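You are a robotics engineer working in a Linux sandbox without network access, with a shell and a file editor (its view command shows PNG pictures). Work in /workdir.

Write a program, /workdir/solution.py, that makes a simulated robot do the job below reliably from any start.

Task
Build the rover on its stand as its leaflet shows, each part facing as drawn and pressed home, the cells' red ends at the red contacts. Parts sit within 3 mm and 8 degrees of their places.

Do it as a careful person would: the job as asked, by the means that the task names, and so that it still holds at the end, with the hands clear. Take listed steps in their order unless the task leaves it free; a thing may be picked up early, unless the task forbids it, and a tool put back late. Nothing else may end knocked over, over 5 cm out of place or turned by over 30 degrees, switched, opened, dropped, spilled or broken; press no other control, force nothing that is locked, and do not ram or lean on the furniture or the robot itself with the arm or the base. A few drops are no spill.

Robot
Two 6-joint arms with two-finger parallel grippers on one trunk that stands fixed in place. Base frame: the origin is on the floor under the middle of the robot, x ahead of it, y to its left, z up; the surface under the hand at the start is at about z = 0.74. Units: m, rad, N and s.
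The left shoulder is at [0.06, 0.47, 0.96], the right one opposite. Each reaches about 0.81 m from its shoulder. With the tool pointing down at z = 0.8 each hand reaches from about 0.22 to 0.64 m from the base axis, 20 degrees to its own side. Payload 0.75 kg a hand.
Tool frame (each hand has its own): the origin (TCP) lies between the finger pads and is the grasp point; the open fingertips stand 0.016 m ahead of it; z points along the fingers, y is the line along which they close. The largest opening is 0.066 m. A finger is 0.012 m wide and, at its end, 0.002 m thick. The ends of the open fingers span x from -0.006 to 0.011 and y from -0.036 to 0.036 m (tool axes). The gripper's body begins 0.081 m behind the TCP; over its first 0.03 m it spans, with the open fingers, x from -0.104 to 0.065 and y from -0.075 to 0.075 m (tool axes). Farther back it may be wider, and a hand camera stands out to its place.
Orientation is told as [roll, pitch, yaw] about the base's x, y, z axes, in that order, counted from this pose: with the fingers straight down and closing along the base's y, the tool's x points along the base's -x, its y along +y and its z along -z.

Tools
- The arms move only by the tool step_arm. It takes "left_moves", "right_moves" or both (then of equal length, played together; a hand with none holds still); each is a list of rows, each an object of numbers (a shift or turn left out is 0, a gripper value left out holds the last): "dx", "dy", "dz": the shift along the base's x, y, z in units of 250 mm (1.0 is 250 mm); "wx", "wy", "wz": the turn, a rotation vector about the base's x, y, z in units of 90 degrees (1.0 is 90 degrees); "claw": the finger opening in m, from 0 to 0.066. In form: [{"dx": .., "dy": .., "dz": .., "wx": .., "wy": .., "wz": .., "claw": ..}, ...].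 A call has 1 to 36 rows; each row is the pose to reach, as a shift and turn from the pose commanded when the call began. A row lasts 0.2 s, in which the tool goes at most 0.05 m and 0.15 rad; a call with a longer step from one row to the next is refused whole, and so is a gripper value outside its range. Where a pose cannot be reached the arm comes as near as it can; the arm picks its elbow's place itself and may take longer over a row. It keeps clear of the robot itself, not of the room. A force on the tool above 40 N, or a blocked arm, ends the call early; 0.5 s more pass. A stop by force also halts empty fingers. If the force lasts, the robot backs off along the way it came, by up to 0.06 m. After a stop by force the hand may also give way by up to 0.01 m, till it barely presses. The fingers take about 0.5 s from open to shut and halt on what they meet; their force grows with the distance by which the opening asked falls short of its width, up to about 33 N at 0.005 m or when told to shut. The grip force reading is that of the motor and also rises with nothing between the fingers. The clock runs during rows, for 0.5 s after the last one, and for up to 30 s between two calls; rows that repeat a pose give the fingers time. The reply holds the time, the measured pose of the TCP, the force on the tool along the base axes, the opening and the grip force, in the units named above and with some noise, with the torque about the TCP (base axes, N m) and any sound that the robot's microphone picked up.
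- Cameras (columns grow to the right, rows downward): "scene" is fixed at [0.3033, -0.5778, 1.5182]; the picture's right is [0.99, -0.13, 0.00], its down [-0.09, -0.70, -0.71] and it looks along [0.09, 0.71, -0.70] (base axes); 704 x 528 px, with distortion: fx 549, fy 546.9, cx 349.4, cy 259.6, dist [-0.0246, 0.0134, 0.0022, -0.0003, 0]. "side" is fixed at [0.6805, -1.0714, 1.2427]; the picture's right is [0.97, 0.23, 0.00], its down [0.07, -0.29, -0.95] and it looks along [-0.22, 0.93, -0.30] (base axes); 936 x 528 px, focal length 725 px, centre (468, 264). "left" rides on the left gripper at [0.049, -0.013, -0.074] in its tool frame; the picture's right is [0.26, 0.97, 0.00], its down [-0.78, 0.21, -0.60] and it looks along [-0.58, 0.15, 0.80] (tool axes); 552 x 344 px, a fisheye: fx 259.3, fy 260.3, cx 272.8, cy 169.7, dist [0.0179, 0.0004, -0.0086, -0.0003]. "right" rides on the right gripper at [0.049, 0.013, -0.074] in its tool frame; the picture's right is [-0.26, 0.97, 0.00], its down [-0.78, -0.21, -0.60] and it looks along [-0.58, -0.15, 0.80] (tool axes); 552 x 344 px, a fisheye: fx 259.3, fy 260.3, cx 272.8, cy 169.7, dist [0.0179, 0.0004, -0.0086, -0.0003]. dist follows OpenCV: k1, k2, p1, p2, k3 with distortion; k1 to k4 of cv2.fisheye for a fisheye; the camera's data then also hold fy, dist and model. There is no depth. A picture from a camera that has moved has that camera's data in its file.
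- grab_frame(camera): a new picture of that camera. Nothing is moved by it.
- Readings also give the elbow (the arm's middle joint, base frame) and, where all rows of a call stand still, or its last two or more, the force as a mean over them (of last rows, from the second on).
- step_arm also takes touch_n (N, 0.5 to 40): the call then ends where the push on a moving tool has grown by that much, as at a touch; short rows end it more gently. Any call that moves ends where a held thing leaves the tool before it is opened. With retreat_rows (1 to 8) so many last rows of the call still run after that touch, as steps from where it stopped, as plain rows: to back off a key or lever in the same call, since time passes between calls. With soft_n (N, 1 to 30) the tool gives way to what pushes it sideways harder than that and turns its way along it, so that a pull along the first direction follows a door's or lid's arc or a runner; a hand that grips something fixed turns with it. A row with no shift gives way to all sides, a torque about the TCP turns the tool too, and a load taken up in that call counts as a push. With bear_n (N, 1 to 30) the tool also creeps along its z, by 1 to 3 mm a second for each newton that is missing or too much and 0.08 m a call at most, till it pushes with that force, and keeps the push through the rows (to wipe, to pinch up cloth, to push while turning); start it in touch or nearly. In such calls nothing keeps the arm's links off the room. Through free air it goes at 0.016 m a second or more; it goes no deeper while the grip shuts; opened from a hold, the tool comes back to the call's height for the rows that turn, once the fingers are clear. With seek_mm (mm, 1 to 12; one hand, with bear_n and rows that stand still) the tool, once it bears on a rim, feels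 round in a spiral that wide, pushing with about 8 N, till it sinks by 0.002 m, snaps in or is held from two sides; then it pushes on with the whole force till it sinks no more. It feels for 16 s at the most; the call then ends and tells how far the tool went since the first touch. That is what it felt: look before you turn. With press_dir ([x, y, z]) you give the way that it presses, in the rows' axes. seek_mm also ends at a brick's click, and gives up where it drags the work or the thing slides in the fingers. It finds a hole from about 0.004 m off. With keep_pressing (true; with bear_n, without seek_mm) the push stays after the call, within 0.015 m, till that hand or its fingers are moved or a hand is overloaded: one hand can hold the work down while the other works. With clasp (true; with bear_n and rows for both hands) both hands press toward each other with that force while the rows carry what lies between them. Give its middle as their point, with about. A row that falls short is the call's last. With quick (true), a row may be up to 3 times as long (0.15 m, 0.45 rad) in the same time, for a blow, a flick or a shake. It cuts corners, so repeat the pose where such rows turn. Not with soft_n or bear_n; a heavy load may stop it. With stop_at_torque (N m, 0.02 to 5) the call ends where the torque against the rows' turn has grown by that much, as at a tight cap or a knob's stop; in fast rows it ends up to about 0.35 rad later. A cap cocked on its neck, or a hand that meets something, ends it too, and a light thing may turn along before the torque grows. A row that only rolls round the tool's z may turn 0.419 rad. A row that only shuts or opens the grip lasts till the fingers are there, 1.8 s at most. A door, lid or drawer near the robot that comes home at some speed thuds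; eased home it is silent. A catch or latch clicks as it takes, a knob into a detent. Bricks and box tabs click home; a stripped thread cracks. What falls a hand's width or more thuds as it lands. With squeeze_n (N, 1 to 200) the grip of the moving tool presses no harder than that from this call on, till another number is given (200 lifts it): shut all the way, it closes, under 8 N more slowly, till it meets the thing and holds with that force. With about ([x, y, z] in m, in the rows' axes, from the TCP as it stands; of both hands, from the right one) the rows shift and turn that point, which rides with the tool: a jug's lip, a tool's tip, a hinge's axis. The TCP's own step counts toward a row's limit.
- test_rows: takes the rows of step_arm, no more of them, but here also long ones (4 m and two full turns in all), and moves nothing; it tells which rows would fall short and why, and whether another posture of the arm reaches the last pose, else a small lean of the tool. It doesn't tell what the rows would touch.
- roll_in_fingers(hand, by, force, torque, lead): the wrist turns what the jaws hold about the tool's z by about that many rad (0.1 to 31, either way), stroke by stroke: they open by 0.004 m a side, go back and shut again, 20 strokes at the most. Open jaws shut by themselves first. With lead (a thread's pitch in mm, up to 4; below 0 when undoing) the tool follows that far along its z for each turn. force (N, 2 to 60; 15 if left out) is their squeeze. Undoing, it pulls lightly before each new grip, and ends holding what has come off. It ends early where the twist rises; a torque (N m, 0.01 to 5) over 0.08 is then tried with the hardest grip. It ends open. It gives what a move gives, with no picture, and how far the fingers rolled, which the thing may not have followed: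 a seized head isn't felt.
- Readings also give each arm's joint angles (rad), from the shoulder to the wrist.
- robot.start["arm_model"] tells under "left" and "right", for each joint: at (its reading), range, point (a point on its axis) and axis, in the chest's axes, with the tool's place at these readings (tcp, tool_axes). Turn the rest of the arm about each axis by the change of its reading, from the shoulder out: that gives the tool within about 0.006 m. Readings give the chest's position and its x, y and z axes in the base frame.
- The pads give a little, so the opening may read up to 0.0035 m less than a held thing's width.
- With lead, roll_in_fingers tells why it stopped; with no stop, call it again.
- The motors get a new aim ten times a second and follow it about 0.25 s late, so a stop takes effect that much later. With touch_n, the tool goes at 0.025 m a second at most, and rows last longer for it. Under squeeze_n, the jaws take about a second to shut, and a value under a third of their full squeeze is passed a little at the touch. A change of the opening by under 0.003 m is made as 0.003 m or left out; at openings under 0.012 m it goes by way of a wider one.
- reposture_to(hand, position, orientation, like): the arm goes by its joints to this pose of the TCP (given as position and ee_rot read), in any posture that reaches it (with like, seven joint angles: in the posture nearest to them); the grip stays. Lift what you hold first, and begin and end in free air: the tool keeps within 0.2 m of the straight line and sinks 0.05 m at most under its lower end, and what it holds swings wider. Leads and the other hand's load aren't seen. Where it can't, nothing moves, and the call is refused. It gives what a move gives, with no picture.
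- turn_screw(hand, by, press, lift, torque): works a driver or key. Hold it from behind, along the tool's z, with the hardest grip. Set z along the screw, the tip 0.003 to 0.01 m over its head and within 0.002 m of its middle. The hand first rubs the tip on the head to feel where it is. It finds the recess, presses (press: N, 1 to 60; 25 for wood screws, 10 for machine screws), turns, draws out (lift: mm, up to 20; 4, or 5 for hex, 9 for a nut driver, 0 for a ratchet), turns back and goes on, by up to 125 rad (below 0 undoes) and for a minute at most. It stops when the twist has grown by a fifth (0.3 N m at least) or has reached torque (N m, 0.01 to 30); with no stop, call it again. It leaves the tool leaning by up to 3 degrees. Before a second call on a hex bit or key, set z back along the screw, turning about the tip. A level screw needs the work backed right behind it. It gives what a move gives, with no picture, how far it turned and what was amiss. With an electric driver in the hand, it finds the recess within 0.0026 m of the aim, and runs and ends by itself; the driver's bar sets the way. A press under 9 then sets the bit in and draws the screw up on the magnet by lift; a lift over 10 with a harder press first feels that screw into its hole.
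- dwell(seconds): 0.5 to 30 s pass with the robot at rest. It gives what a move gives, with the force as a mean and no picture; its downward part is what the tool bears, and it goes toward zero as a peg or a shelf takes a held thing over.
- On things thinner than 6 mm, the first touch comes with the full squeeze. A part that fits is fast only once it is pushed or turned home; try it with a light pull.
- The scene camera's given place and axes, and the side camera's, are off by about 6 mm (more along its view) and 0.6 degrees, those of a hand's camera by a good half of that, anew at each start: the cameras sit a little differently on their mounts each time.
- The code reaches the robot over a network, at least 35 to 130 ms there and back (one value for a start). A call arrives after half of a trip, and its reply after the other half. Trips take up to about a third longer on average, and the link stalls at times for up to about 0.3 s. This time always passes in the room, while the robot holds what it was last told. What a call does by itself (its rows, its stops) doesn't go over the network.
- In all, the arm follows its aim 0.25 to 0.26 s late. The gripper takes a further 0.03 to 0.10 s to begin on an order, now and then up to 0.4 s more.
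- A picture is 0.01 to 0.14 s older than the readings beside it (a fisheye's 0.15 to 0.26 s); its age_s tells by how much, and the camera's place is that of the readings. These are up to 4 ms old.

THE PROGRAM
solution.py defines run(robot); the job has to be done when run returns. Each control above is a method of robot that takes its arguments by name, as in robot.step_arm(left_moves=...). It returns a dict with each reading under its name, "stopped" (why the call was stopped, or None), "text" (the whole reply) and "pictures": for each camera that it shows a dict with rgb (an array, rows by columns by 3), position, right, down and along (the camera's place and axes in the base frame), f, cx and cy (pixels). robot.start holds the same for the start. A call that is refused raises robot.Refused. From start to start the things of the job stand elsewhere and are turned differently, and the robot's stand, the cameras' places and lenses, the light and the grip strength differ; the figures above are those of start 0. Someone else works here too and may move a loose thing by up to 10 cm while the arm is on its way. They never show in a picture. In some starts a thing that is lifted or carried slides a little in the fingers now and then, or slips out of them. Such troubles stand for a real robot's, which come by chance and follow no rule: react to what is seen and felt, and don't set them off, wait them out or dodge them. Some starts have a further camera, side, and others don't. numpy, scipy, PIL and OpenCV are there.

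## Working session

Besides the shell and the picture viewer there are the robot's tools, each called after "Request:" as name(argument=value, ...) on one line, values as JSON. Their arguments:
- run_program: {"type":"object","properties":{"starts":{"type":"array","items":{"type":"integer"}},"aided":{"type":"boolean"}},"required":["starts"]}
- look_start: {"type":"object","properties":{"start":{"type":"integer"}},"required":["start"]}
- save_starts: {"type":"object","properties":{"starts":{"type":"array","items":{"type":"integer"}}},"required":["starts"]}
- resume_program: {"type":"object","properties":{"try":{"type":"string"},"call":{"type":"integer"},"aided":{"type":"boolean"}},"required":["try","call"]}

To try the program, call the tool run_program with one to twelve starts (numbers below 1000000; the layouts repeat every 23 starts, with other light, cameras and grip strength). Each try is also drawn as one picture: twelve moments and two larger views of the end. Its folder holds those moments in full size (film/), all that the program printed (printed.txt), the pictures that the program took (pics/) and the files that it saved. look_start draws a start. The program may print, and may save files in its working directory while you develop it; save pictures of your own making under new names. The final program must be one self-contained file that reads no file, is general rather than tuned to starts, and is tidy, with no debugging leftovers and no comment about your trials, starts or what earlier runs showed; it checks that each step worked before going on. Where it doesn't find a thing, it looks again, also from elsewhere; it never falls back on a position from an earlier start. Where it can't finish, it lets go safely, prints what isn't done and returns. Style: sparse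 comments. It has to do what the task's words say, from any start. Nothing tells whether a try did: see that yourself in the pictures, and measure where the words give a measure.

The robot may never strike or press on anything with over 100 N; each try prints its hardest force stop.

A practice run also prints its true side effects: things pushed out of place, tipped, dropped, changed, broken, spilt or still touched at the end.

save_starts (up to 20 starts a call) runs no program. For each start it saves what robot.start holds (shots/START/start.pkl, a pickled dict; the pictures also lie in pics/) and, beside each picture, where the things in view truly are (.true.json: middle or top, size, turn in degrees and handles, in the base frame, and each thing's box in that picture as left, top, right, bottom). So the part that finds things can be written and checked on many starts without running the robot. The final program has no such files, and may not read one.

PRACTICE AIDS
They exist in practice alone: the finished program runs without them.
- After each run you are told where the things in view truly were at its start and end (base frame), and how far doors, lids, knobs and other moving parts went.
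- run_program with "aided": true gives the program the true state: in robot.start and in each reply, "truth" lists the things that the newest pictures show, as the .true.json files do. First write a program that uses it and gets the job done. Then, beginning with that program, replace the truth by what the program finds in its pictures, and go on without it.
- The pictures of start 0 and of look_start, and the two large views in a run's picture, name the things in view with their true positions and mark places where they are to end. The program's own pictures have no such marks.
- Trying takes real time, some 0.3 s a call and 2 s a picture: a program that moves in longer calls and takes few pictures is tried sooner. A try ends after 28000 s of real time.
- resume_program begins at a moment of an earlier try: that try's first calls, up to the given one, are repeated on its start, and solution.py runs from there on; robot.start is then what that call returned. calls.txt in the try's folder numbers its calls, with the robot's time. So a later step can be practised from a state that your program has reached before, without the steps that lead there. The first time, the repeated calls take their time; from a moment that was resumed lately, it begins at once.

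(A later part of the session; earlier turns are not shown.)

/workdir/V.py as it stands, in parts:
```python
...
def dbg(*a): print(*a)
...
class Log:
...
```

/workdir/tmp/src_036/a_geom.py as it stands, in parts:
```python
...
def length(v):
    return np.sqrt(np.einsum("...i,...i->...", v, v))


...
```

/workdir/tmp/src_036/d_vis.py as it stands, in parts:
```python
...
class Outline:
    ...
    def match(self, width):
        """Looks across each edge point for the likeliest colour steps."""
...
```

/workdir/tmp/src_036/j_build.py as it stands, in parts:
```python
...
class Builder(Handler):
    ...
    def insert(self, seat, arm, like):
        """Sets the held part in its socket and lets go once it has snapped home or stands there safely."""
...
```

View /workdir/tmp/a.png

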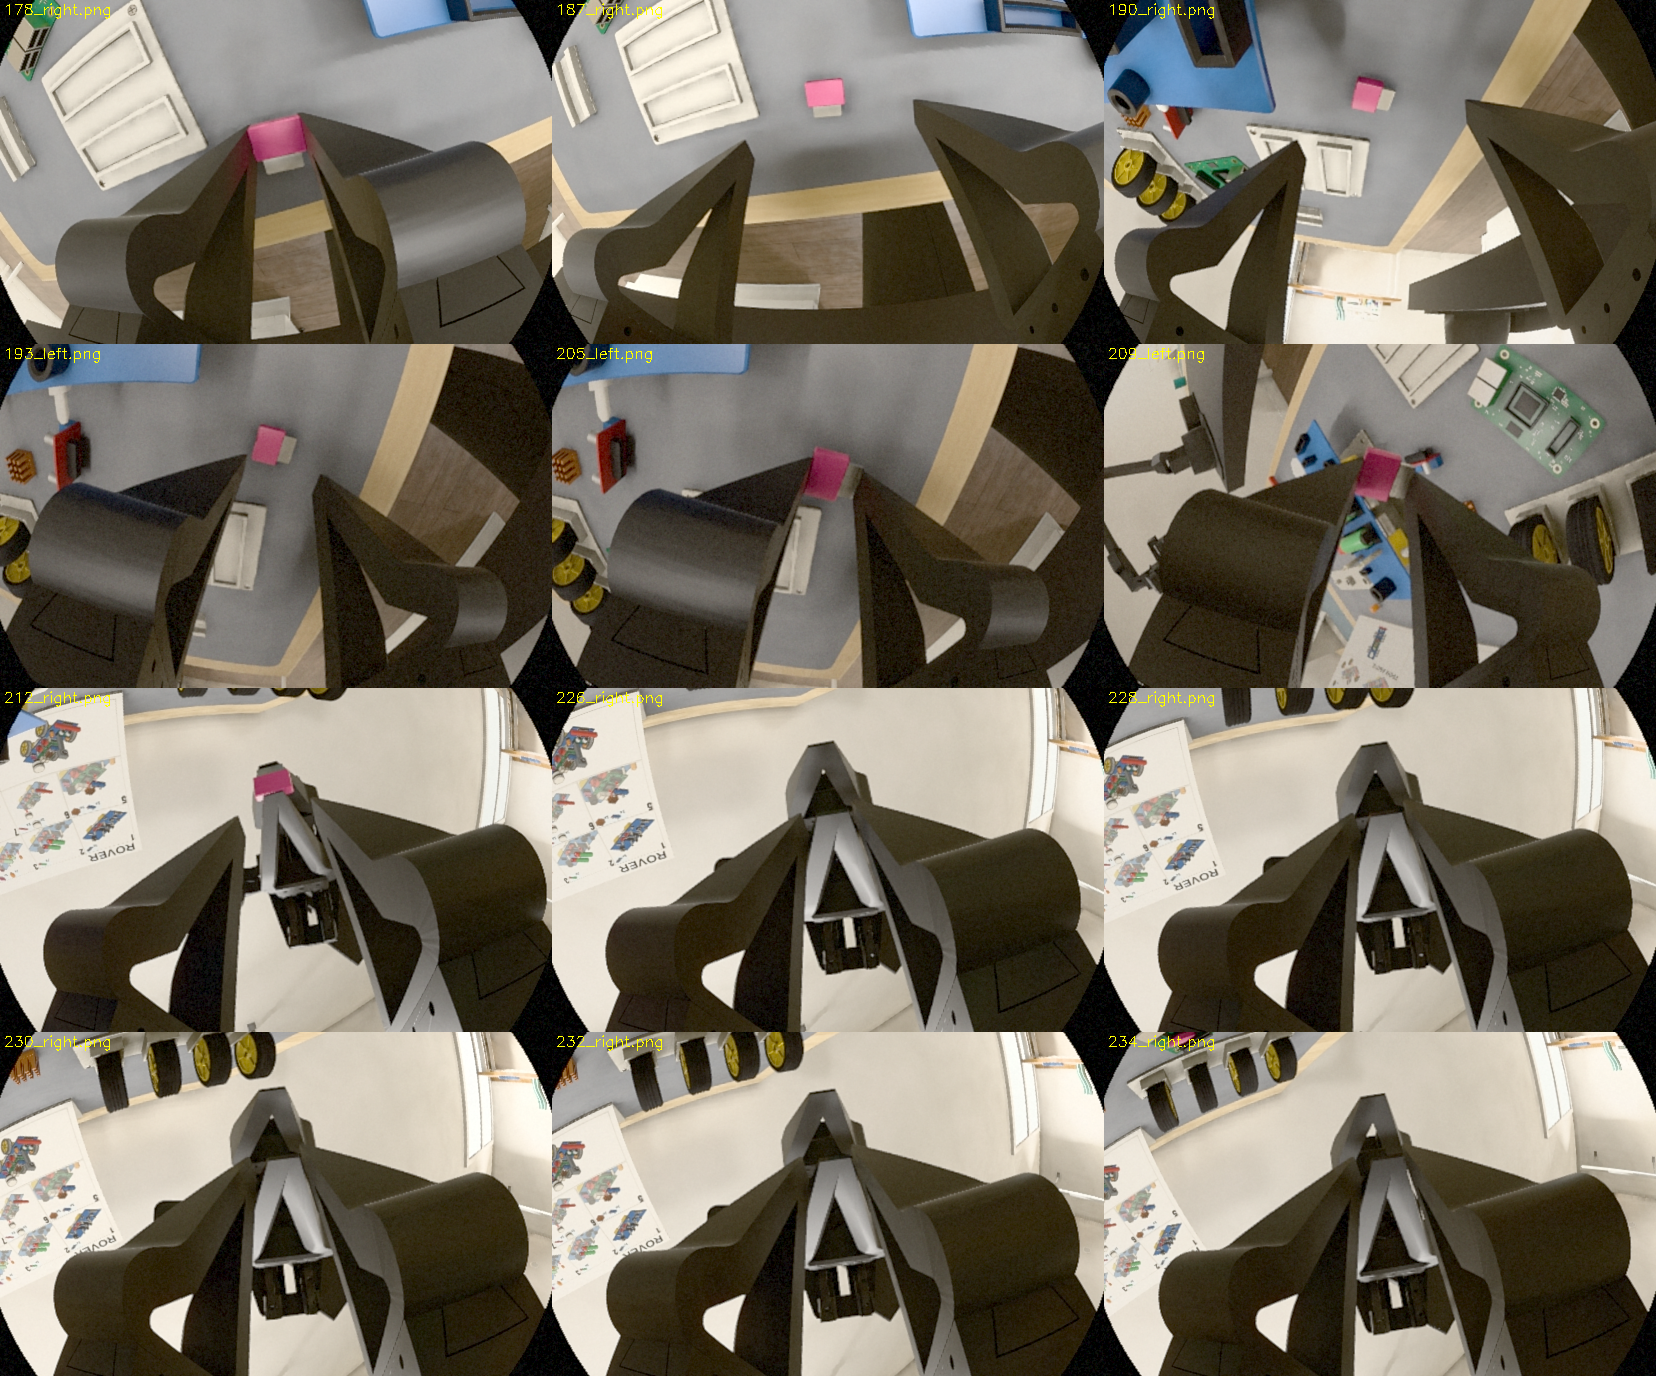

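```bash
cd /workdir/tmp; cat > ho.py <<'E'
import sys; sys.path.insert(0,'/workdir')
from V import *
rows=[]
for run in sorted(os.path.basename(r) for pat in sys.argv[1:] for r in glob.glob('/workdir/runs/'+pat+'*')):
    if not os.path.exists(f'/workdir/runs/{run}/log.pkl'): continue
    lines=open(f'/workdir/runs/{run}/dbg.txt').read().splitlines(); L=Log(run); held=False
    for l in lines:
        if ' pick ' in l: held=False
        if ' next ' in l or ' aside ' in l: held=True
        m=re.match(r'\s*\d+ c(\d+) p(\d+) closed ([a-z ]+) \[(.*)\] gap ([\d.]+) of ([\d.]+)',l)
        if m and held:
            c=int(m[1]); k,r=L.calls[c-1]; t='left' if 'left_moves' in k else 'right'; g={'left':'right','right':'left'}[t]
            k1,r1=L.calls[c]; k2,r2=L.calls[c+1]
            if g+'_moves' not in k1 or r2 is None: print('x',run,l); continue
            j=c-2
            while L.calls[j][1] is not None: j-=1
            r0=L.calls[j-1][1]; rb=L.calls[c-2][1]
            P=lambda r,h: np.array(r[h+'_position'])*1000
            rows.append((run,m[3],float(m[6]),*np.array(m[4].split(),float),float(m[5])-float(m[6]),(r[g+'_finger_gap']-r0[g+'_finger_gap'])*1000,length(P(rb,g)-P(r0,g)),length(P(r1,t)-P(r,t)),length(P(r2,t)-P(r1,t)),r['t']-rb['t']))
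pickle.dump(rows,open('ho.pkl','wb'))
A=np.array([r[2:] for r in rows]); print(len(A),'width ex ez gap-w dgiver giver_moved drag_open drag_back secs')
for q in (0,1,5,50,95,99,100): print(q,np.percentile(A,q,axis=0))
for r in rows:
    if not -1.9<r[5]<-0.3 or abs(r[6])>0.6 or r[7]>2 or r[9]>2.5 or abs(r[3])>5: print(r[0],r[1],np.array(r[2:]))
print()
for r in rows:
    if r[1]=='fuse': print(r[0],np.array(r[2:]))
E
OMP_NUM_THREADS=1 python ho.py 026 027 028 029 034 035 036
```

```text
311 width ex ez gap-w dgiver giver_moved drag_open drag_back secs
0 [ 5.  -7.  -0.5 -2.4 -0.4  0.2  0.   0.   1.3]
1 [ 5.36 -5.09 -0.5  -2.38 -0.2   0.28  0.01  0.1   1.3 ]
5 [ 8.6  -3.35 -0.4  -1.75  0.    0.41  0.1   0.1   1.3 ]
50 [19.   -0.1   0.1  -1.1   0.    0.87  0.32  0.22  1.4 ]
95 [55.4   1.2   1.1   0.    0.    2.21  1.3   0.67  1.6 ]
99 [55.4   2.39  1.49  0.3   0.09  2.58  2.22  1.62  1.9 ]
100 [55.4   3.8   2.    2.3   0.4   2.96  3.25 21.96  5.9 ]
026_start113 wheel [55.4  -0.6   0.4  -2.1   0.    1.27  0.3   0.32  1.9 ]
027_start101 bumper [12.    0.2  -0.3  -1.1   0.    2.96  0.67  0.22  1.4 ]
027_start101 wheel [55.4   0.   -0.2  -2.4   0.    1.08  0.54  0.24  1.4 ]
027_start105 bumper [12.    0.4   0.3  -0.1   0.    0.58  1.53  0.24  1.4 ]
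027_start105 motor board [38.6  -0.8   0.3   0.3   0.    1.14  0.2   0.1   1.4 ]
027_start105 bumper [12.    0.6   0.8  -0.8  -0.2   2.24  0.65  0.22  1.4 ]
027_start114 motor board [40.   -5.1   0.3  -1.1   0.    1.02  1.58  0.14  1.5 ]
027_start114 wheel [55.4  -0.5   0.7  -2.1  -0.2   0.58  0.28  0.28  1.5 ]
027_start93 wheel [55.4   0.7   0.4  -2.2   0.    0.73  2.07  0.14  1.4 ]
027_start95 motor board [38.6   0.7  -0.2   0.1   0.    0.2   0.14  0.22  1.4 ]
028_start118 bumper [12.    0.1   0.4   0.    0.    0.55  0.42  0.33  1.5 ]
028_start118 bumper [12.   -0.9   0.5   0.    0.    0.89  0.24  0.65  1.4 ]
028_start118 motor board [ 8.6   0.5  -0.1  -0.3   0.    1.14  0.28  0.1   1.4 ]
028_start118 wheel [55.4   0.7   0.4  -2.4   0.    1.24  0.17  0.17  1.4 ]
028_start124 bumper [12.    0.6  -0.3   0.    0.    1.27  0.14  0.22  1.4 ]
028_start124 wheel [55.4  -0.8   0.4  -2.2   0.    2.57  0.22  0.32  1.4 ]
028_start127 motor board [40.    0.    0.3  -1.1   0.    2.06  0.77  0.2   1.4 ]
028_start127 bumper [12.    0.8   0.7   0.    0.    0.73  0.42  0.2   1.4 ]
028_start128 motor board [38.6   1.    0.4   0.3   0.    0.54  0.42  0.17  1.4 ]
028_start128 bumper [12.   -0.9  -0.3  -0.2   0.    0.42  0.35  0.2   1.4 ]
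028_start128 bumper [12.    0.5   0.1   0.7   0.    0.65  0.22  0.28  1.3 ]
028_start128 wheel [55.4   0.8  -0.3  -2.    0.    2.29  0.3   0.14  1.4 ]
029_start138 motor board [ 8.6   1.1  -0.5  -0.3   0.    2.34  3.25  0.59  1.4 ]
029_start140 mast [14.    0.3   0.6  -1.2   0.    2.33  0.14  0.2   1.4 ]
029_start148 fuse [19.    0.7   0.2  -1.1   0.    1.96  0.14  3.3   1.9 ]
029_start148 lamp [14.    2.7  -0.1   2.3   0.    0.55  2.3  21.96  5.9 ]
029_start151 bumper [12.    0.2  -0.1   0.    0.    0.82  0.24  0.49  1.4 ]
029_start151 motor board [38.6  -0.3   2.    0.3   0.    1.28  1.04  0.14  1.4 ]
029_start152 fuse [19.    1.8  -0.   -1.    0.    2.2   0.62  0.1   1.4 ]
029_start157 bumper [12.   -0.1   0.2  -0.1   0.    0.58  0.22  0.2   1.4 ]
029_start157 bumper [12.   -3.5  -0.   -0.1   0.    0.62  1.27  0.22  1.4 ]
029_start157 wheel [55.4   0.2  -0.4  -2.1   0.    0.85  0.22  0.5   1.4 ]
034_start172 motor board [38.6   0.8   0.    0.    0.    0.59  0.41  0.32  1.4 ]
034_start176 mast [14.   -0.   -0.4  -0.7   0.    2.23  0.57  0.2   1.4 ]
034_start176 wheel [55.4   0.3   0.6  -2.4   0.    0.92  0.42  0.62  1.4 ]
034_start177 wheel [55.4  -0.9  -0.   -0.6   0.    2.39  0.1   0.22  1.5 ]
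034_start178 fuse [ 5.    0.9  -0.3  -1.    0.    2.41  0.2   0.2   1.4 ]
034_start178 motor board [ 8.6   0.9  -0.5  -0.3  -0.2   1.89  0.17  0.14  1.4 ]
034_start178 range sensor [45.   -6.5   0.4  -1.3   0.    0.88  0.42  0.32  1.4 ]
034_start178 wheel [55.4  -0.7   1.7  -0.9   0.    2.58  1.1   0.58  1.4 ]
035_start185 bumper [12.    0.   -0.3  -0.1   0.    0.5   0.83  0.24  1.3 ]
035_start185 bumper [12.   -0.2   0.5  -1.    0.    2.33  0.14  0.17  1.4 ]
035_start185 wheel [55.4   0.1   0.3  -2.1   0.    1.04  0.1   0.22  1.5 ]
035_start187 bumper [12.    0.8   0.8  -0.2   0.    1.44  0.17  0.14  1.4 ]
035_start187 bumper [12.   -3.2   1.4  -0.2   0.    1.91  0.97  0.32  1.4 ]
035_start187 wheel [55.4   1.8  -0.2  -2.1   0.    1.35  1.32  0.17  1.4 ]
035_start188 motor board [38.6   0.3  -0.4   0.2   0.    0.65  0.32  0.36  1.4 ]
035_start193 bumper [12.   -1.    0.3   0.    0.    0.93  0.59  0.32  1.4 ]
035_start193 range sensor [45.   -4.9  -0.1  -1.3   0.    2.6   0.64  0.4   1.4 ]
035_start193 wheel [55.4  -0.5   0.5  -0.6   0.    2.08  0.68  0.17  1.4 ]
035_start196 bumper [12.   -0.4   0.5  -0.8  -0.3   2.33  0.22  0.22  1.4 ]
035_start203 bumper [12.   -0.2   0.    0.    0.    0.5   0.1   0.24  1.4 ]
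035_start203 bumper [12.   -1.9  -0.2   0.    0.    0.51  0.28  0.24  1.3 ]
035_start206 bumper [12.   -0.6  -0.3  -0.1   0.    1.4   0.14  0.2   1.4 ]
035_start206 motor board [40.    0.2   0.2  -1.2   0.    2.4   0.    0.22  1.4 ]
035_start206 wheel [55.4   1.2   1.5  -2.4   0.    1.7   0.51  0.1   1.6 ]
036_start186 motor board [ 8.6   0.9  -0.   -0.3   0.    1.87  2.06  0.41  1.3 ]
036_start186 range sensor [45.   -0.    1.   -1.2   0.    2.63  0.35  0.62  1.3 ]
036_start186 wheel [55.4   0.6   0.3  -2.2   0.    0.41  1.27  0.17  1.5 ]
036_start191 fuse [19.   -7.   -0.3  -1.2   0.2   0.61  0.28  0.24  1.4 ]
036_start191 range sensor [45.   -5.1   1.1  -1.1   0.    0.71  0.77  0.55  1.4 ]
036_start191 wheel [55.4  -1.4  -0.5  -2.1   0.    1.81  1.57  0.22  1.4 ]
036_start194 motor board [ 8.6   1.5  -0.3  -0.4   0.    2.18  1.1   0.22  1.4 ]
036_start194 mast [14.    1.7   1.   -1.2  -0.2   2.52  0.42  0.3   1.5 ]
036_start197 bumper [12.    0.   -0.1  -0.1   0.    0.81  0.1   0.24  1.5 ]
036_start197 motor board [38.6   0.3   0.3   0.1   0.    0.33  0.32  0.14  1.5 ]

026_start103 [19.   -0.3  -0.1  -1.    0.    0.54  0.62  0.22  1.4 ]
026_start104 [ 5.    0.    0.2  -0.9   0.    0.77  0.14  0.24  1.4 ]
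026_start107 [19.   -3.6   0.4  -1.3   0.    0.47  0.14  0.    1.5 ]
026_start108 [19.   -3.   -0.5  -1.2   0.    0.97  0.42  0.1   1.4 ]
026_start109 [19.    0.3   0.6  -0.9   0.    1.    0.1   0.22  1.5 ]
026_start110 [19.   -2.9  -0.1  -1.2   0.    0.73  0.24  0.32  1.3 ]
026_start113 [19.   -0.1   0.5  -1.2   0.    1.12  0.14  0.1   1.4 ]
026_start99 [19.   -4.2   1.1  -1.2   0.    0.24  1.83  0.82  1.3 ]
027_start101 [19.   -5.    0.1  -1.1   0.4   0.65  1.12  0.22  1.4 ]
027_start105 [19.   -1.8  -0.1  -1.    0.    1.28  0.62  0.2   1.4 ]
027_start112 [19.   -0.9   0.9  -0.8   0.    1.76  0.7   0.14  1.4 ]
027_start114 [19.   -0.3  -0.4  -1.2   0.    0.73  0.3   0.24  1.5 ]
027_start93 [19.   -1.2   0.6  -1.1   0.    1.16  0.14  0.14  1.3 ]
027_start95 [19.    0.4  -0.3  -1.3   0.    0.88  0.14  0.9   1.4 ]
027_start96 [19.   -0.1   0.4  -1.    0.    0.45  0.24  0.14  1.4 ]
027_start98 [19.   -2.7  -0.2  -1.1   0.    0.93  2.24  1.66  1.4 ]
028_start116 [19.   -0.5   0.2  -1.1   0.    1.46  0.33  0.33  1.4 ]
028_start118 [19.    0.2   1.4  -1.3   0.    1.08  0.1   0.14  1.4 ]
028_start119 [19.    0.3  -0.3  -1.2   0.    0.93  0.1   0.14  1.4 ]
028_start121 [19.    0.1  -0.3  -1.4   0.    1.12  0.45  0.2   1.5 ]
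028_start124 [19.   -1.3   0.7  -1.    0.    0.71  0.93  0.14  1.4 ]
028_start127 [19.   -1.5  -0.   -1.1   0.    1.3   0.24  0.3   1.4 ]
028_start128 [19.    0.2   0.2  -1.2   0.    1.52  0.22  0.24  1.4 ]
028_start135 [19.   -0.3   0.7  -0.8   0.    1.41  0.14  0.17  1.4 ]
029_start138 [19.   -0.    0.8  -1.2   0.    0.41  0.41  0.32  1.5 ]
029_start140 [19.   -1.2  -0.   -1.2   0.    0.45  0.37  0.1   1.5 ]
029_start140 [19.    0.9   0.4  -1.2   0.    0.73  0.1   0.22  1.4 ]
029_start143 [19.    0.1  -0.4  -1.1   0.    1.14  0.24  0.2   1.6 ]
029_start146 [19.   -3.   -0.3  -1.1   0.    0.81  0.24  0.22  1.5 ]
029_start148 [19.    0.7   0.2  -1.1   0.    1.96  0.14  3.3   1.9 ]
029_start151 [19.    0.9  -0.   -1.2   0.    0.52  0.49  0.32  1.4 ]
029_start152 [19.    1.8  -0.   -1.    0.    2.2   0.62  0.1   1.4 ]
029_start157 [19.    0.1  -0.2  -1.2   0.    0.59  0.14  0.22  1.4 ]
034_start167 [19.   -2.    0.5  -1.2   0.    0.81  0.78  0.22  1.4 ]
034_start168 [19.    0.1   0.5  -1.3   0.    0.54  1.17  0.22  1.4 ]
034_start172 [ 5.   -0.5   0.4  -0.7   0.    0.93  0.2   0.33  1.4 ]
034_start176 [ 5.   -1.3  -0.4  -0.9   0.    0.6   0.71  0.35  1.3 ]
034_start177 [19.   -0.6   0.2  -1.2   0.    0.75  0.22  0.46  1.4 ]
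034_start178 [ 5.    0.9  -0.3  -1.    0.    2.41  0.2   0.2   1.4 ]
034_start179 [19.   -0.   -0.4  -1.1   0.    0.78  0.2   0.51  1.4 ]
034_start181 [19.   -0.8  -0.5  -1.2   0.    1.06  0.24  0.24  1.4 ]
035_start185 [19.   -2.7   0.1  -1.2   0.    1.55  1.17  0.17  1.4 ]
035_start187 [19.   -0.   -0.   -1.2   0.    0.66  0.3   0.1   1.4 ]
035_start187 [19.   -0.4  -0.4  -1.2   0.    0.5   0.88  0.41  1.4 ]
035_start188 [19.   -2.    0.9  -1.1   0.    1.12  0.1   0.1   1.5 ]
035_start193 [19.    1.8   1.   -1.3   0.    0.79  1.42  0.33  1.4 ]
035_start196 [19.   -3.1  -0.   -1.1   0.    0.73  0.93  0.92  1.4 ]
035_start203 [19.   -2.4   0.5  -1.4   0.    1.56  1.    0.33  1.3 ]
035_start203 [19.   -0.3   0.2  -1.    0.    0.59  0.14  0.2   1.4 ]
035_start205 [19.    1.1  -0.5  -1.3   0.    1.05  0.17  0.17  1.4 ]
035_start206 [19.   -0.1   0.9  -1.    0.    0.99  0.14  0.33  1.7 ]
036_start184 [19.    0.2   0.8  -1.2   0.2   0.79  0.14  0.14  1.3 ]
036_start186 [19.    0.2   0.   -1.1   0.    0.32  1.18  0.14  1.9 ]
036_start189 [19.   -1.   -0.3  -1.1   0.    1.46  0.14  0.2   1.4 ]
036_start190 [19.    0.3   0.1  -1.2   0.    0.86  0.73  0.24  1.3 ]
036_start191 [19.   -7.   -0.3  -1.2   0.2   0.61  0.28  0.24  1.4 ]
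036_start194 [19.    1.    0.7  -1.2   0.    0.6   0.54  0.3   1.4 ]
036_start197 [19.    0.    0.1  -1.2   0.    0.75  0.95  1.93  1.5 ]
036_start204 [19.   -3.5  -0.1  -0.9   0.    1.14  0.58  0.33  1.4 ]
```

```bash
cd /workdir; ls; wc -l src/*.py; grep -n "def \|^class " src/j_build.py
```

```text
BA.py
V.py
body.py
build.py
dev.py
final.py
lib.py
mkresume.py
models_dev.py
pics
runs
shots
solution.py
src
start0
t_data.py
t_dev.py
t_fuse.py
t_joint.py
t_press.py
tmp
vdev.py
   265 src/a_geom.py
    21 src/a_zcolours.py
    77 src/b_kin.py
   178 src/c_models.py
   376 src/d_vis.py
   350 src/e_arm.py
   322 src/f_bench.py
   210 src/g_parts.py
   228 src/h_search.py
   325 src/i_plan.py
   569 src/j_build.py
  2921 total
5:class OutOfReach(Trouble):
12:class Handler(Finder):
16:    def held(part):
20:    def pinch(arm, part, G):
23:    def close_on(self, arm, part, seen, G, width, skew=(0, 0)):
39:    def let_go(self, arm, T):
48:    def withdraw(self, arm):
55:    def way_out(self, arm):
62:    def fetch(self, plan, lift=None):
94:    def check_grip(self, arm, witness=None):
117:    def carry(self, arm, T):
125:    def hand_over(self, giver, T, G, width):
149:    def set_down(self, arm, T):
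156:    def put_aside(self, arm, passing=False):
174:    def forward(self, plan, finish):
197:    def persist(self, name, step, near=(0, 0, 0)):
236:    def stroke(self, arm, goal):
253:    def stick_for(self, part):
268:    def rake(self, part):
269:        def stroke(arm, goal):
273:        def step(stick):
285:    def obtain(self, plan):
294:    def bring_near(self, part):
313:class Builder(Handler):
316:    def place(self, seat, like, height=0.0):
319:    def touch(self, arm, spots, costs, way, avoid=None):
333:    def lift_off(arm, point, way):
347:    def swept(self, arm, seat):
353:    def hold_down(self, arm, avoid=None):
363:    def steadied(self, worker, seat):
374:    def watch(self, arm, seat, eyes):
385:    def line_up(self, arm, seat, like, eyes):
409:    def drive(self, arm, seat, goal, firmly):
414:        def errors():
430:    def press(self, arm, point, way, travel, snaps):
441:    def perched(self, part, seat, T):
448:    def settle(self, part, seat):
451:    def insert(self, seat, arm, like):
476:    def press_home(self, part, seat):
497:    def advance(self, seat, part):
515:    def level(self):
535:    def fill(self, seat):
551:    def stand_back(self):
561:def run(robot):
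```

```bash
cd /workdir; sed -n 1,312p src/j_build.py
```

```text
# ---------------------------------------------------------------- handling parts

class OutOfReach(Trouble):
    """No hand can get its fingers round a part."""


STEPS, SETBACKS, NEAR, FAR, STICKS = 26, 12, 648, 675, ("mast", "bumper")


class Handler(Finder):
    """Picks parts up, regrasps them and sets them down."""

    @staticmethod
    def held(part):
        return part.holder.tool @ part.grip

    @staticmethod
    def pinch(arm, part, G):
        arm.grip(0, 12 if part.kind.edgewise(G) else 200)

    def close_on(self, arm, part, seen, G, width, skew=(0, 0)):
        """From the standoff: moves the fingers round a part seen at this pose and shuts them; gives the grip."""
        T = skewed(seen @ G, skew)
        if not arm.glide(T @ pose((0, 0, -15)), 0.3) or arm.creep(T, PAD, T[:3, 2], 7) > 2.5 + self.leeway:
            raise Trouble(f"the fingers can't get round the {part.name}")
        error = between(pose(PAD), inv(G) @ inv(seen) @ arm.tool @ pose(PAD)) * (1, 0, 1, 0, 1, 0)
        least = max(0.9 * width - 2.5, 0.15)
        if any(skew):
            arm.grip(0, 12)
        if not any(skew) or least < arm.gap < width + 6:
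            self.pinch(arm, part, G)
        dbg("closed", part.name, error[[0, 2]], "gap %.1f of %.1f" % (arm.gap, width), arm.reading("grasp_force"))
        if not least < arm.gap < width + 3.5:
            raise Trouble(f"the {part.name} isn't between the fingers")
        return inv(G @ nudged(pose(PAD), error) @ pose(-PAD))

    def let_go(self, arm, T):
        """Opens the fingers as far as there is room, leaving their part at pose T, and draws the hand back."""
        part, opening = arm.load, arm.gap + np.array([16, 12, 9, 6.0])
        arm.load = part.holder = None
        roomy = clearance(self.obstacles(part), *hand_at(np.array([arm.tool] * 4), opening, arm.side)) > 1
        part.T = T
        arm.grip(opening[roomy.argmax() if roomy.any() else -1])
        self.withdraw(arm)

    def withdraw(self, arm):
        tool = arm.tool
        ways = [STANDOFF * unit(k * EZ - tool[:3, 2]) for k in (0, 0.4, 1, 3)]
        rooms = [self.room(arm, np.array([arm.joints(shifted(tool, way * k)) for k in (0.25, 0.5, 1)])).min()
                 if np.isfinite(arm.strain(shifted(tool, way)[None])[1][0]) else -np.inf for way in ways]
        arm.glide(shifted(tool, ways[np.argmax(np.minimum(rooms, 1) - np.arange(4) * 0.3)]), 0.2)

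    def way_out(self, arm):
        """The way to lift what a hand has just taken: straight up, unless something hangs over it."""
        tool = arm.tool
        ways = [30 * unit(EZ - k * tool[:3, 2] * (1, 1, 0)) for k in (0, 1, 4)]
        rooms = [self.room(arm, np.array([arm.joints(shifted(tool, way * k)) for k in (0.5, 1)])).min() for way in ways]
        return ways[np.argmax(np.minimum(rooms, 0) - np.arange(3))]

    def fetch(self, plan, lift=None):
        """Picks a part up from where it was just examined."""
        part = plan.part
        seen, part.T = part.T, shifted(part.T, -self.sunk(part) * EZ)
        for _, arm, G, width, skew in plan.picks()[:10]:
            self.park(self.other(arm))
            T, opening = skewed(part.T @ G, skew), width + OPEN + 0.3 * np.abs(skew).sum()
            route = self.route(arm, arm.joints(T @ BACK), opening)
            dbg("pick", part.name, arm.name, "cost %.1f" % _, skew, width, G[:3, 2], apply(G, PAD), "sunk %.1f" % (seen - part.T)[2, 3], "" if route else "NO ROUTE")
            if route:
                break
        else:
            raise OutOfReach(f"the {part.name} can't be reached")
        try:
            if not arm.follow(route, claw=opening):
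                raise Trouble("the arm was stopped on its way")
            seen, score = self.match(part, seen, [self.look(arm, part)], (2, 2, 1), (2, 2, 4))
            if score < FAINTEST:
                raise Trouble(f"the {part.name} isn't where it was seen")
            part.taken(arm, self.close_on(arm, part, seen, G, width, skew), width, score)
        except Trouble:
            arm.shunned.append(T)
            arm.grip(opening)
            self.withdraw(arm)
            raise
        arm.glide(shifted(arm.tool, self.way_out(arm) if lift is None else lift), 0.2)
        try:
            self.check_grip(arm)
        except Missing:
            arm.shunned.append(T)
            raise

    def check_grip(self, arm, witness=None):
        """Looks at how the part sits in the fingers, with the other hand's camera too if that is the witness."""
        part = arm.load
        pictures = [self.look(hand, part) for hand in (witness, arm) if hand]
        pictures, tool = [p for p in pictures[:-1] if p.sighted] + pictures[-1:], arm.tool
        alone, T = len(pictures) == 1, tool @ shifted(part.grip, -apply(part.grip, part.pinched) * EY)
        shift, turn = ((2, 0.5, 1.5), (2, 6, 2)) if alone else (2.5, (3, 6, 3))
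        seen, score = self.match(part, T, pictures, shift, turn, tool[:3, :3])
        if score < 0.6 * part.likeness or not alone:
            wider = self.match(part, T, pictures, (6, 1.5, 6), (6, 25, 6), tool[:3, :3])
            seen, score = wider if wider[1] > score + 0.1 else (seen, score)
        for angle in (-55, 55) if alone and score < 0.6 * part.likeness else ():
            pivot = tool @ pose(PAD, rot(angle * DEG * EY)) @ pose(-PAD) @ inv(tool)
            swung = self.match(part, pivot @ T, pictures, (3, 0.5, 3), (3, 10, 3), tool[:3, :3])
            seen, score = swung if swung[1] > score + 0.25 else (seen, score)
        dbg("grip" if alone else "watch", part.name, "%.2f" % score, "gap %.1f" % arm.gap, ang(between(part.grip @ pose(part.kind.tip), inv(tool) @ seen @ pose(part.kind.tip))), "BLIND" * bool(witness and alone))
        if arm.gap < 0.6 and (part.width > 3 or score < FAINTEST):
            part.T = T
            arm.load = part.holder = None
            raise Missing(part, "has slipped out")
        if score > 0.1:
            part.grip, part.likeness = inv(tool) @ seen, score if alone else part.likeness

    def carry(self, arm, T):
        """Brings the held part to a pose."""
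        part, grip = arm.load, arm.load.grip
        self.travel(arm, arm.joints(T @ inv(grip)), pace=0.7)
        self.check_grip(arm)
        if apart(grip, part.grip)[1] > 12 * DEG:
            raise Trouble(f"the {part.name} has turned in the fingers")

    def hand_over(self, giver, T, G, width):
        part, taker = giver.load, self.other(giver)
        self.carry(giver, T)
        self.travel(taker, taker.joints(self.held(part) @ G @ BACK), width + OPEN)
        seen, score = self.match(part, self.held(part), [self.look(taker, part)], 2, 2)
        try:
            if score < FAINTEST:
                raise Trouble(f"the {taker.name} hand can't make out the {part.name}")
            grip = self.close_on(taker, part, seen, G, width)
            giver.grip(part.width + OPEN)
            if giver.gap < part.width + OPEN / 2:
                self.pinch(giver, part, inv(part.grip))
                raise Trouble("the fingers are in each other's way")
        except Trouble:
            taker.grip(width + OPEN)
            taker.glide(taker.tool @ BACK, 0.3)
            raise
        giver.load = None
        part.taken(taker, grip, width, score)
        giver.glide(giver.tool @ BACK, 0.2)
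        giver.glide(giver.tool @ BACK)
        self.park(giver)
        self.check_grip(taker)

    def set_down(self, arm, T):
        part = arm.load
        self.carry(arm, shifted(T, 30 * EZ))
        arm.glide(shifted(T, 8 * EZ) @ inv(part.grip), 0.3)
        arm.creep(shifted(T, -1.5 * EZ) @ inv(part.grip), apply(part.grip, part.shape.middle), -EZ)
        self.let_go(arm, self.held(part))

    def put_aside(self, arm, passing=False):
        """Lays a part down within easy reach; with passing, by way of the other hand where that is better."""
        part = arm.load
        plan, G = Plan(self, part), inv(part.grip)
        self.park(self.other(arm))
        costs, Ts = plan.lay_downs(arm, G, part.width)
        least = costs.min(initial=DETOUR)
        for cost, *rest in plan.meetings(arm, G, part.width)[:1] if passing and least > HANDOVER else ():
            if cost < least:
                self.hand_over(arm, *rest)
                return self.put_aside(self.other(arm))
        if not len(costs):
            costs, Ts = plan.lay_downs(arm, G, part.width, False)
        dbg("aside", part.name, arm.name, costs[:1], apply(Ts[0], part.shape.middle) if len(Ts) else "BACK")
        if not len(costs) and not arm.reaches(part.T @ G):
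            raise Trouble(f"no place to leave the {part.name}")
        self.set_down(arm, Ts[0] if len(costs) else part.T)

    def forward(self, plan, finish):
        """Finishes a plan with the grasp that holds the part, or has it grasped anew where that is the better way."""
        part = plan.part
        arm, G = part.holder, inv(part.grip)
        if not -4 < arm.gap - part.width < 0.6 + self.leeway:
            self.put_aside(arm)
            raise Trouble(f"the {part.name} sat askew in the fingers")
        direct = plan.ending(arm, G[None], np.array([part.width]), 1.5)[0]
        ways = [(direct.min(), finish, [plan.goals[direct.argmin()]])]
        if direct.min() > RELAY:
            for regrasps in (1, 2, 3):
                ways += [(cost, self.hand_over, rest) for cost, *rest in plan.meetings(arm, G, part.width)[:1]]
                ways += [(cost, self.set_down, rest) for cost, *rest in plan.relays(arm, G, part.width)[:1]]
                if min(way[0] for way in ways) < (regrasps + 1) * HANDOVER + 2 or regrasps == 3:
                    break
                plan.sweep({arm: plan.grasps.costs for arm in self.arms})
        cost, action, arguments = min(ways, key=lambda way: way[0])
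        dbg("next", part.name, arm.name, [(getattr(way[1], "__name__", "finish"), round(float(way[0]), 1)) for way in ways])
        if np.isinf(cost):
            return self.put_aside(arm)
        self.park(self.other(arm))
        return action(arm, *arguments)

    def persist(self, name, step, near=(0, 0, 0)):
        """Repeats a step on a loose part until it succeeds, with a little less room to spare after each setback."""
        setbacks, fumbles, shaken, reason = 0, 0, False, f"the {name} isn't in place"
        for arm in self.arms:
            arm.shunned = []
        for _ in range(STEPS):
            spare, self.leeway = [part for part in self.parts if part.name == name and not part.seat], min(setbacks / 2, 2)
            part = min(spare, key=lambda part: -1 if part.holder else np.inf if part.T is None else length(part.middle - near))
            if part.T is None:
                self.search(spare)
                continue
            try:
                for arm in self.arms:
                    if arm.load and shaken:
                        self.check_grip(arm)
                    if arm.load and (arm.load is not part or fumbles > 1):
                        self.put_aside(arm, not fumbles)
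                fumbles, shaken = fumbles if part.holder else 0, False
                if step(part):
                    return
            except Missing as trouble:
                dbg("!!", trouble)
                spot, trouble.part.T, reason = trouble.part.middle, None, trouble
                self.survey(spot)
            except Trouble as trouble:
                dbg("!!", trouble)
                setbacks, fumbles, shaken, reason = setbacks + 1, fumbles + 1, True, trouble
                if part.seat:
                    return
                if setbacks == SETBACKS:
                    break
                if setbacks == SETBACKS // 2 and not any(arm.load for arm in self.arms) and name not in RACKED:
                    # What can't be taken time after time may only look like the part.
                    part.dismissed, part.T = [(part.shape, part.T)], None
                    self.survey()
        raise Trouble(reason)

    # ------------------------------------------------------------ parts that lie too far away

    def stroke(self, arm, goal):
        """Feels for the mat with the end of the held part and draws it along just above."""
        (start, way), stick = goal, arm.load
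        self.carry(arm, shifted(start, 35 * EZ))
        T, feet = start @ inv(stick.grip), apply(start, stick.kind.corners)
        foot = apply(inv(T), feet[feet[:, 2].argmin()])
        height = min(cast(self.bodies(), corner + EZ, -EZ[None])[0][0] - 1 for corner in feet)
        if not arm.glide(shifted(T, 10 * EZ), 0.3):
            raise Trouble("the arm was stopped on its way")
        arm.creep(shifted(T, -(height + 4) * EZ), foot, -EZ)
        arm.ease(foot, -EZ)
        T = shifted(arm.tool, (height + 1.5) * EZ)
        dbg("stroke", stick.name, arm.name, way, "height %.1f" % apply(arm.tool, foot)[2])
        drawn = arm.glide(T, 0.1) and arm.glide(shifted(T, way + STROKE_GAP * unit(way)), 0.12)
        arm.glide(shifted(arm.tool, 35 * EZ - 5 * unit(way)), 0.2)
        return way if drawn else way / 2

    def stick_for(self, part):
        """The long part with which this one is best pushed toward the robot."""
        sticks = [other for other in self.parts
                  if other.name in STICKS and other.T is not None and not other.seat and other is not part]
        costs = {None: DETOUR}
        for stick in [stick for stick in sticks if stick.holder] or sticks:
            with contextlib.suppress(Trouble):
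                plan = Raking(self, stick, part)
                costs[stick] = 0 if stick.holder else min((way[0] for way in plan.picks()), default=np.inf)
        dbg("rake", part.name, part.middle, [(stick and stick.name, round(float(cost), 1)) for stick, cost in costs.items()])
        stick = min(costs, key=costs.get)
        if not stick:
            raise Trouble(f"the {part.name} can't be reached")
        return stick

    def rake(self, part):
        def stroke(arm, goal):
            part.T = shifted(part.T, self.stroke(arm, goal))
            return True

        def step(stick):
            if stick.holder:
                return self.forward(Raking(self, stick, part), stroke)
            self.examine(stick)
            self.fetch(Raking(self, stick, part))

        for _ in range(3):
            self.persist(self.stick_for(part).name, step)
            self.examine(part)
            if self.remoteness(part.middle) < FAR:
                break

    def obtain(self, plan):
        """Picks a part up, or rakes it in where no hand gets to it."""
        try:
            self.fetch(plan)
        except OutOfReach:
            if self.remoteness(plan.part.middle) < FAR and self.leeway < 1.5:
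                raise
            self.rake(plan.part)

    def bring_near(self, part):
        """Takes a part one step toward a place within easy reach; True once it lies there."""
        if part.holder:
            self.put_aside(part.holder, self.leeway < 2)
            return True
        if self.remoteness(part.middle) < NEAR:
            return True
        self.examine(part)
        self.obtain(Plan(self, part))


# ---------------------------------------------------------------- building

# Steps of push and of the rubbing force across it, in newtons.
FEELING = (6, 0), (7, 1.5), (7, 2.5), (7, 2.5), (8, 3.5)
PRESSING = (13, 0), (19, 0), (24, 0), (28, 0), (28, 2), (31, 0), (30, 3)
HOLDING = 9
```

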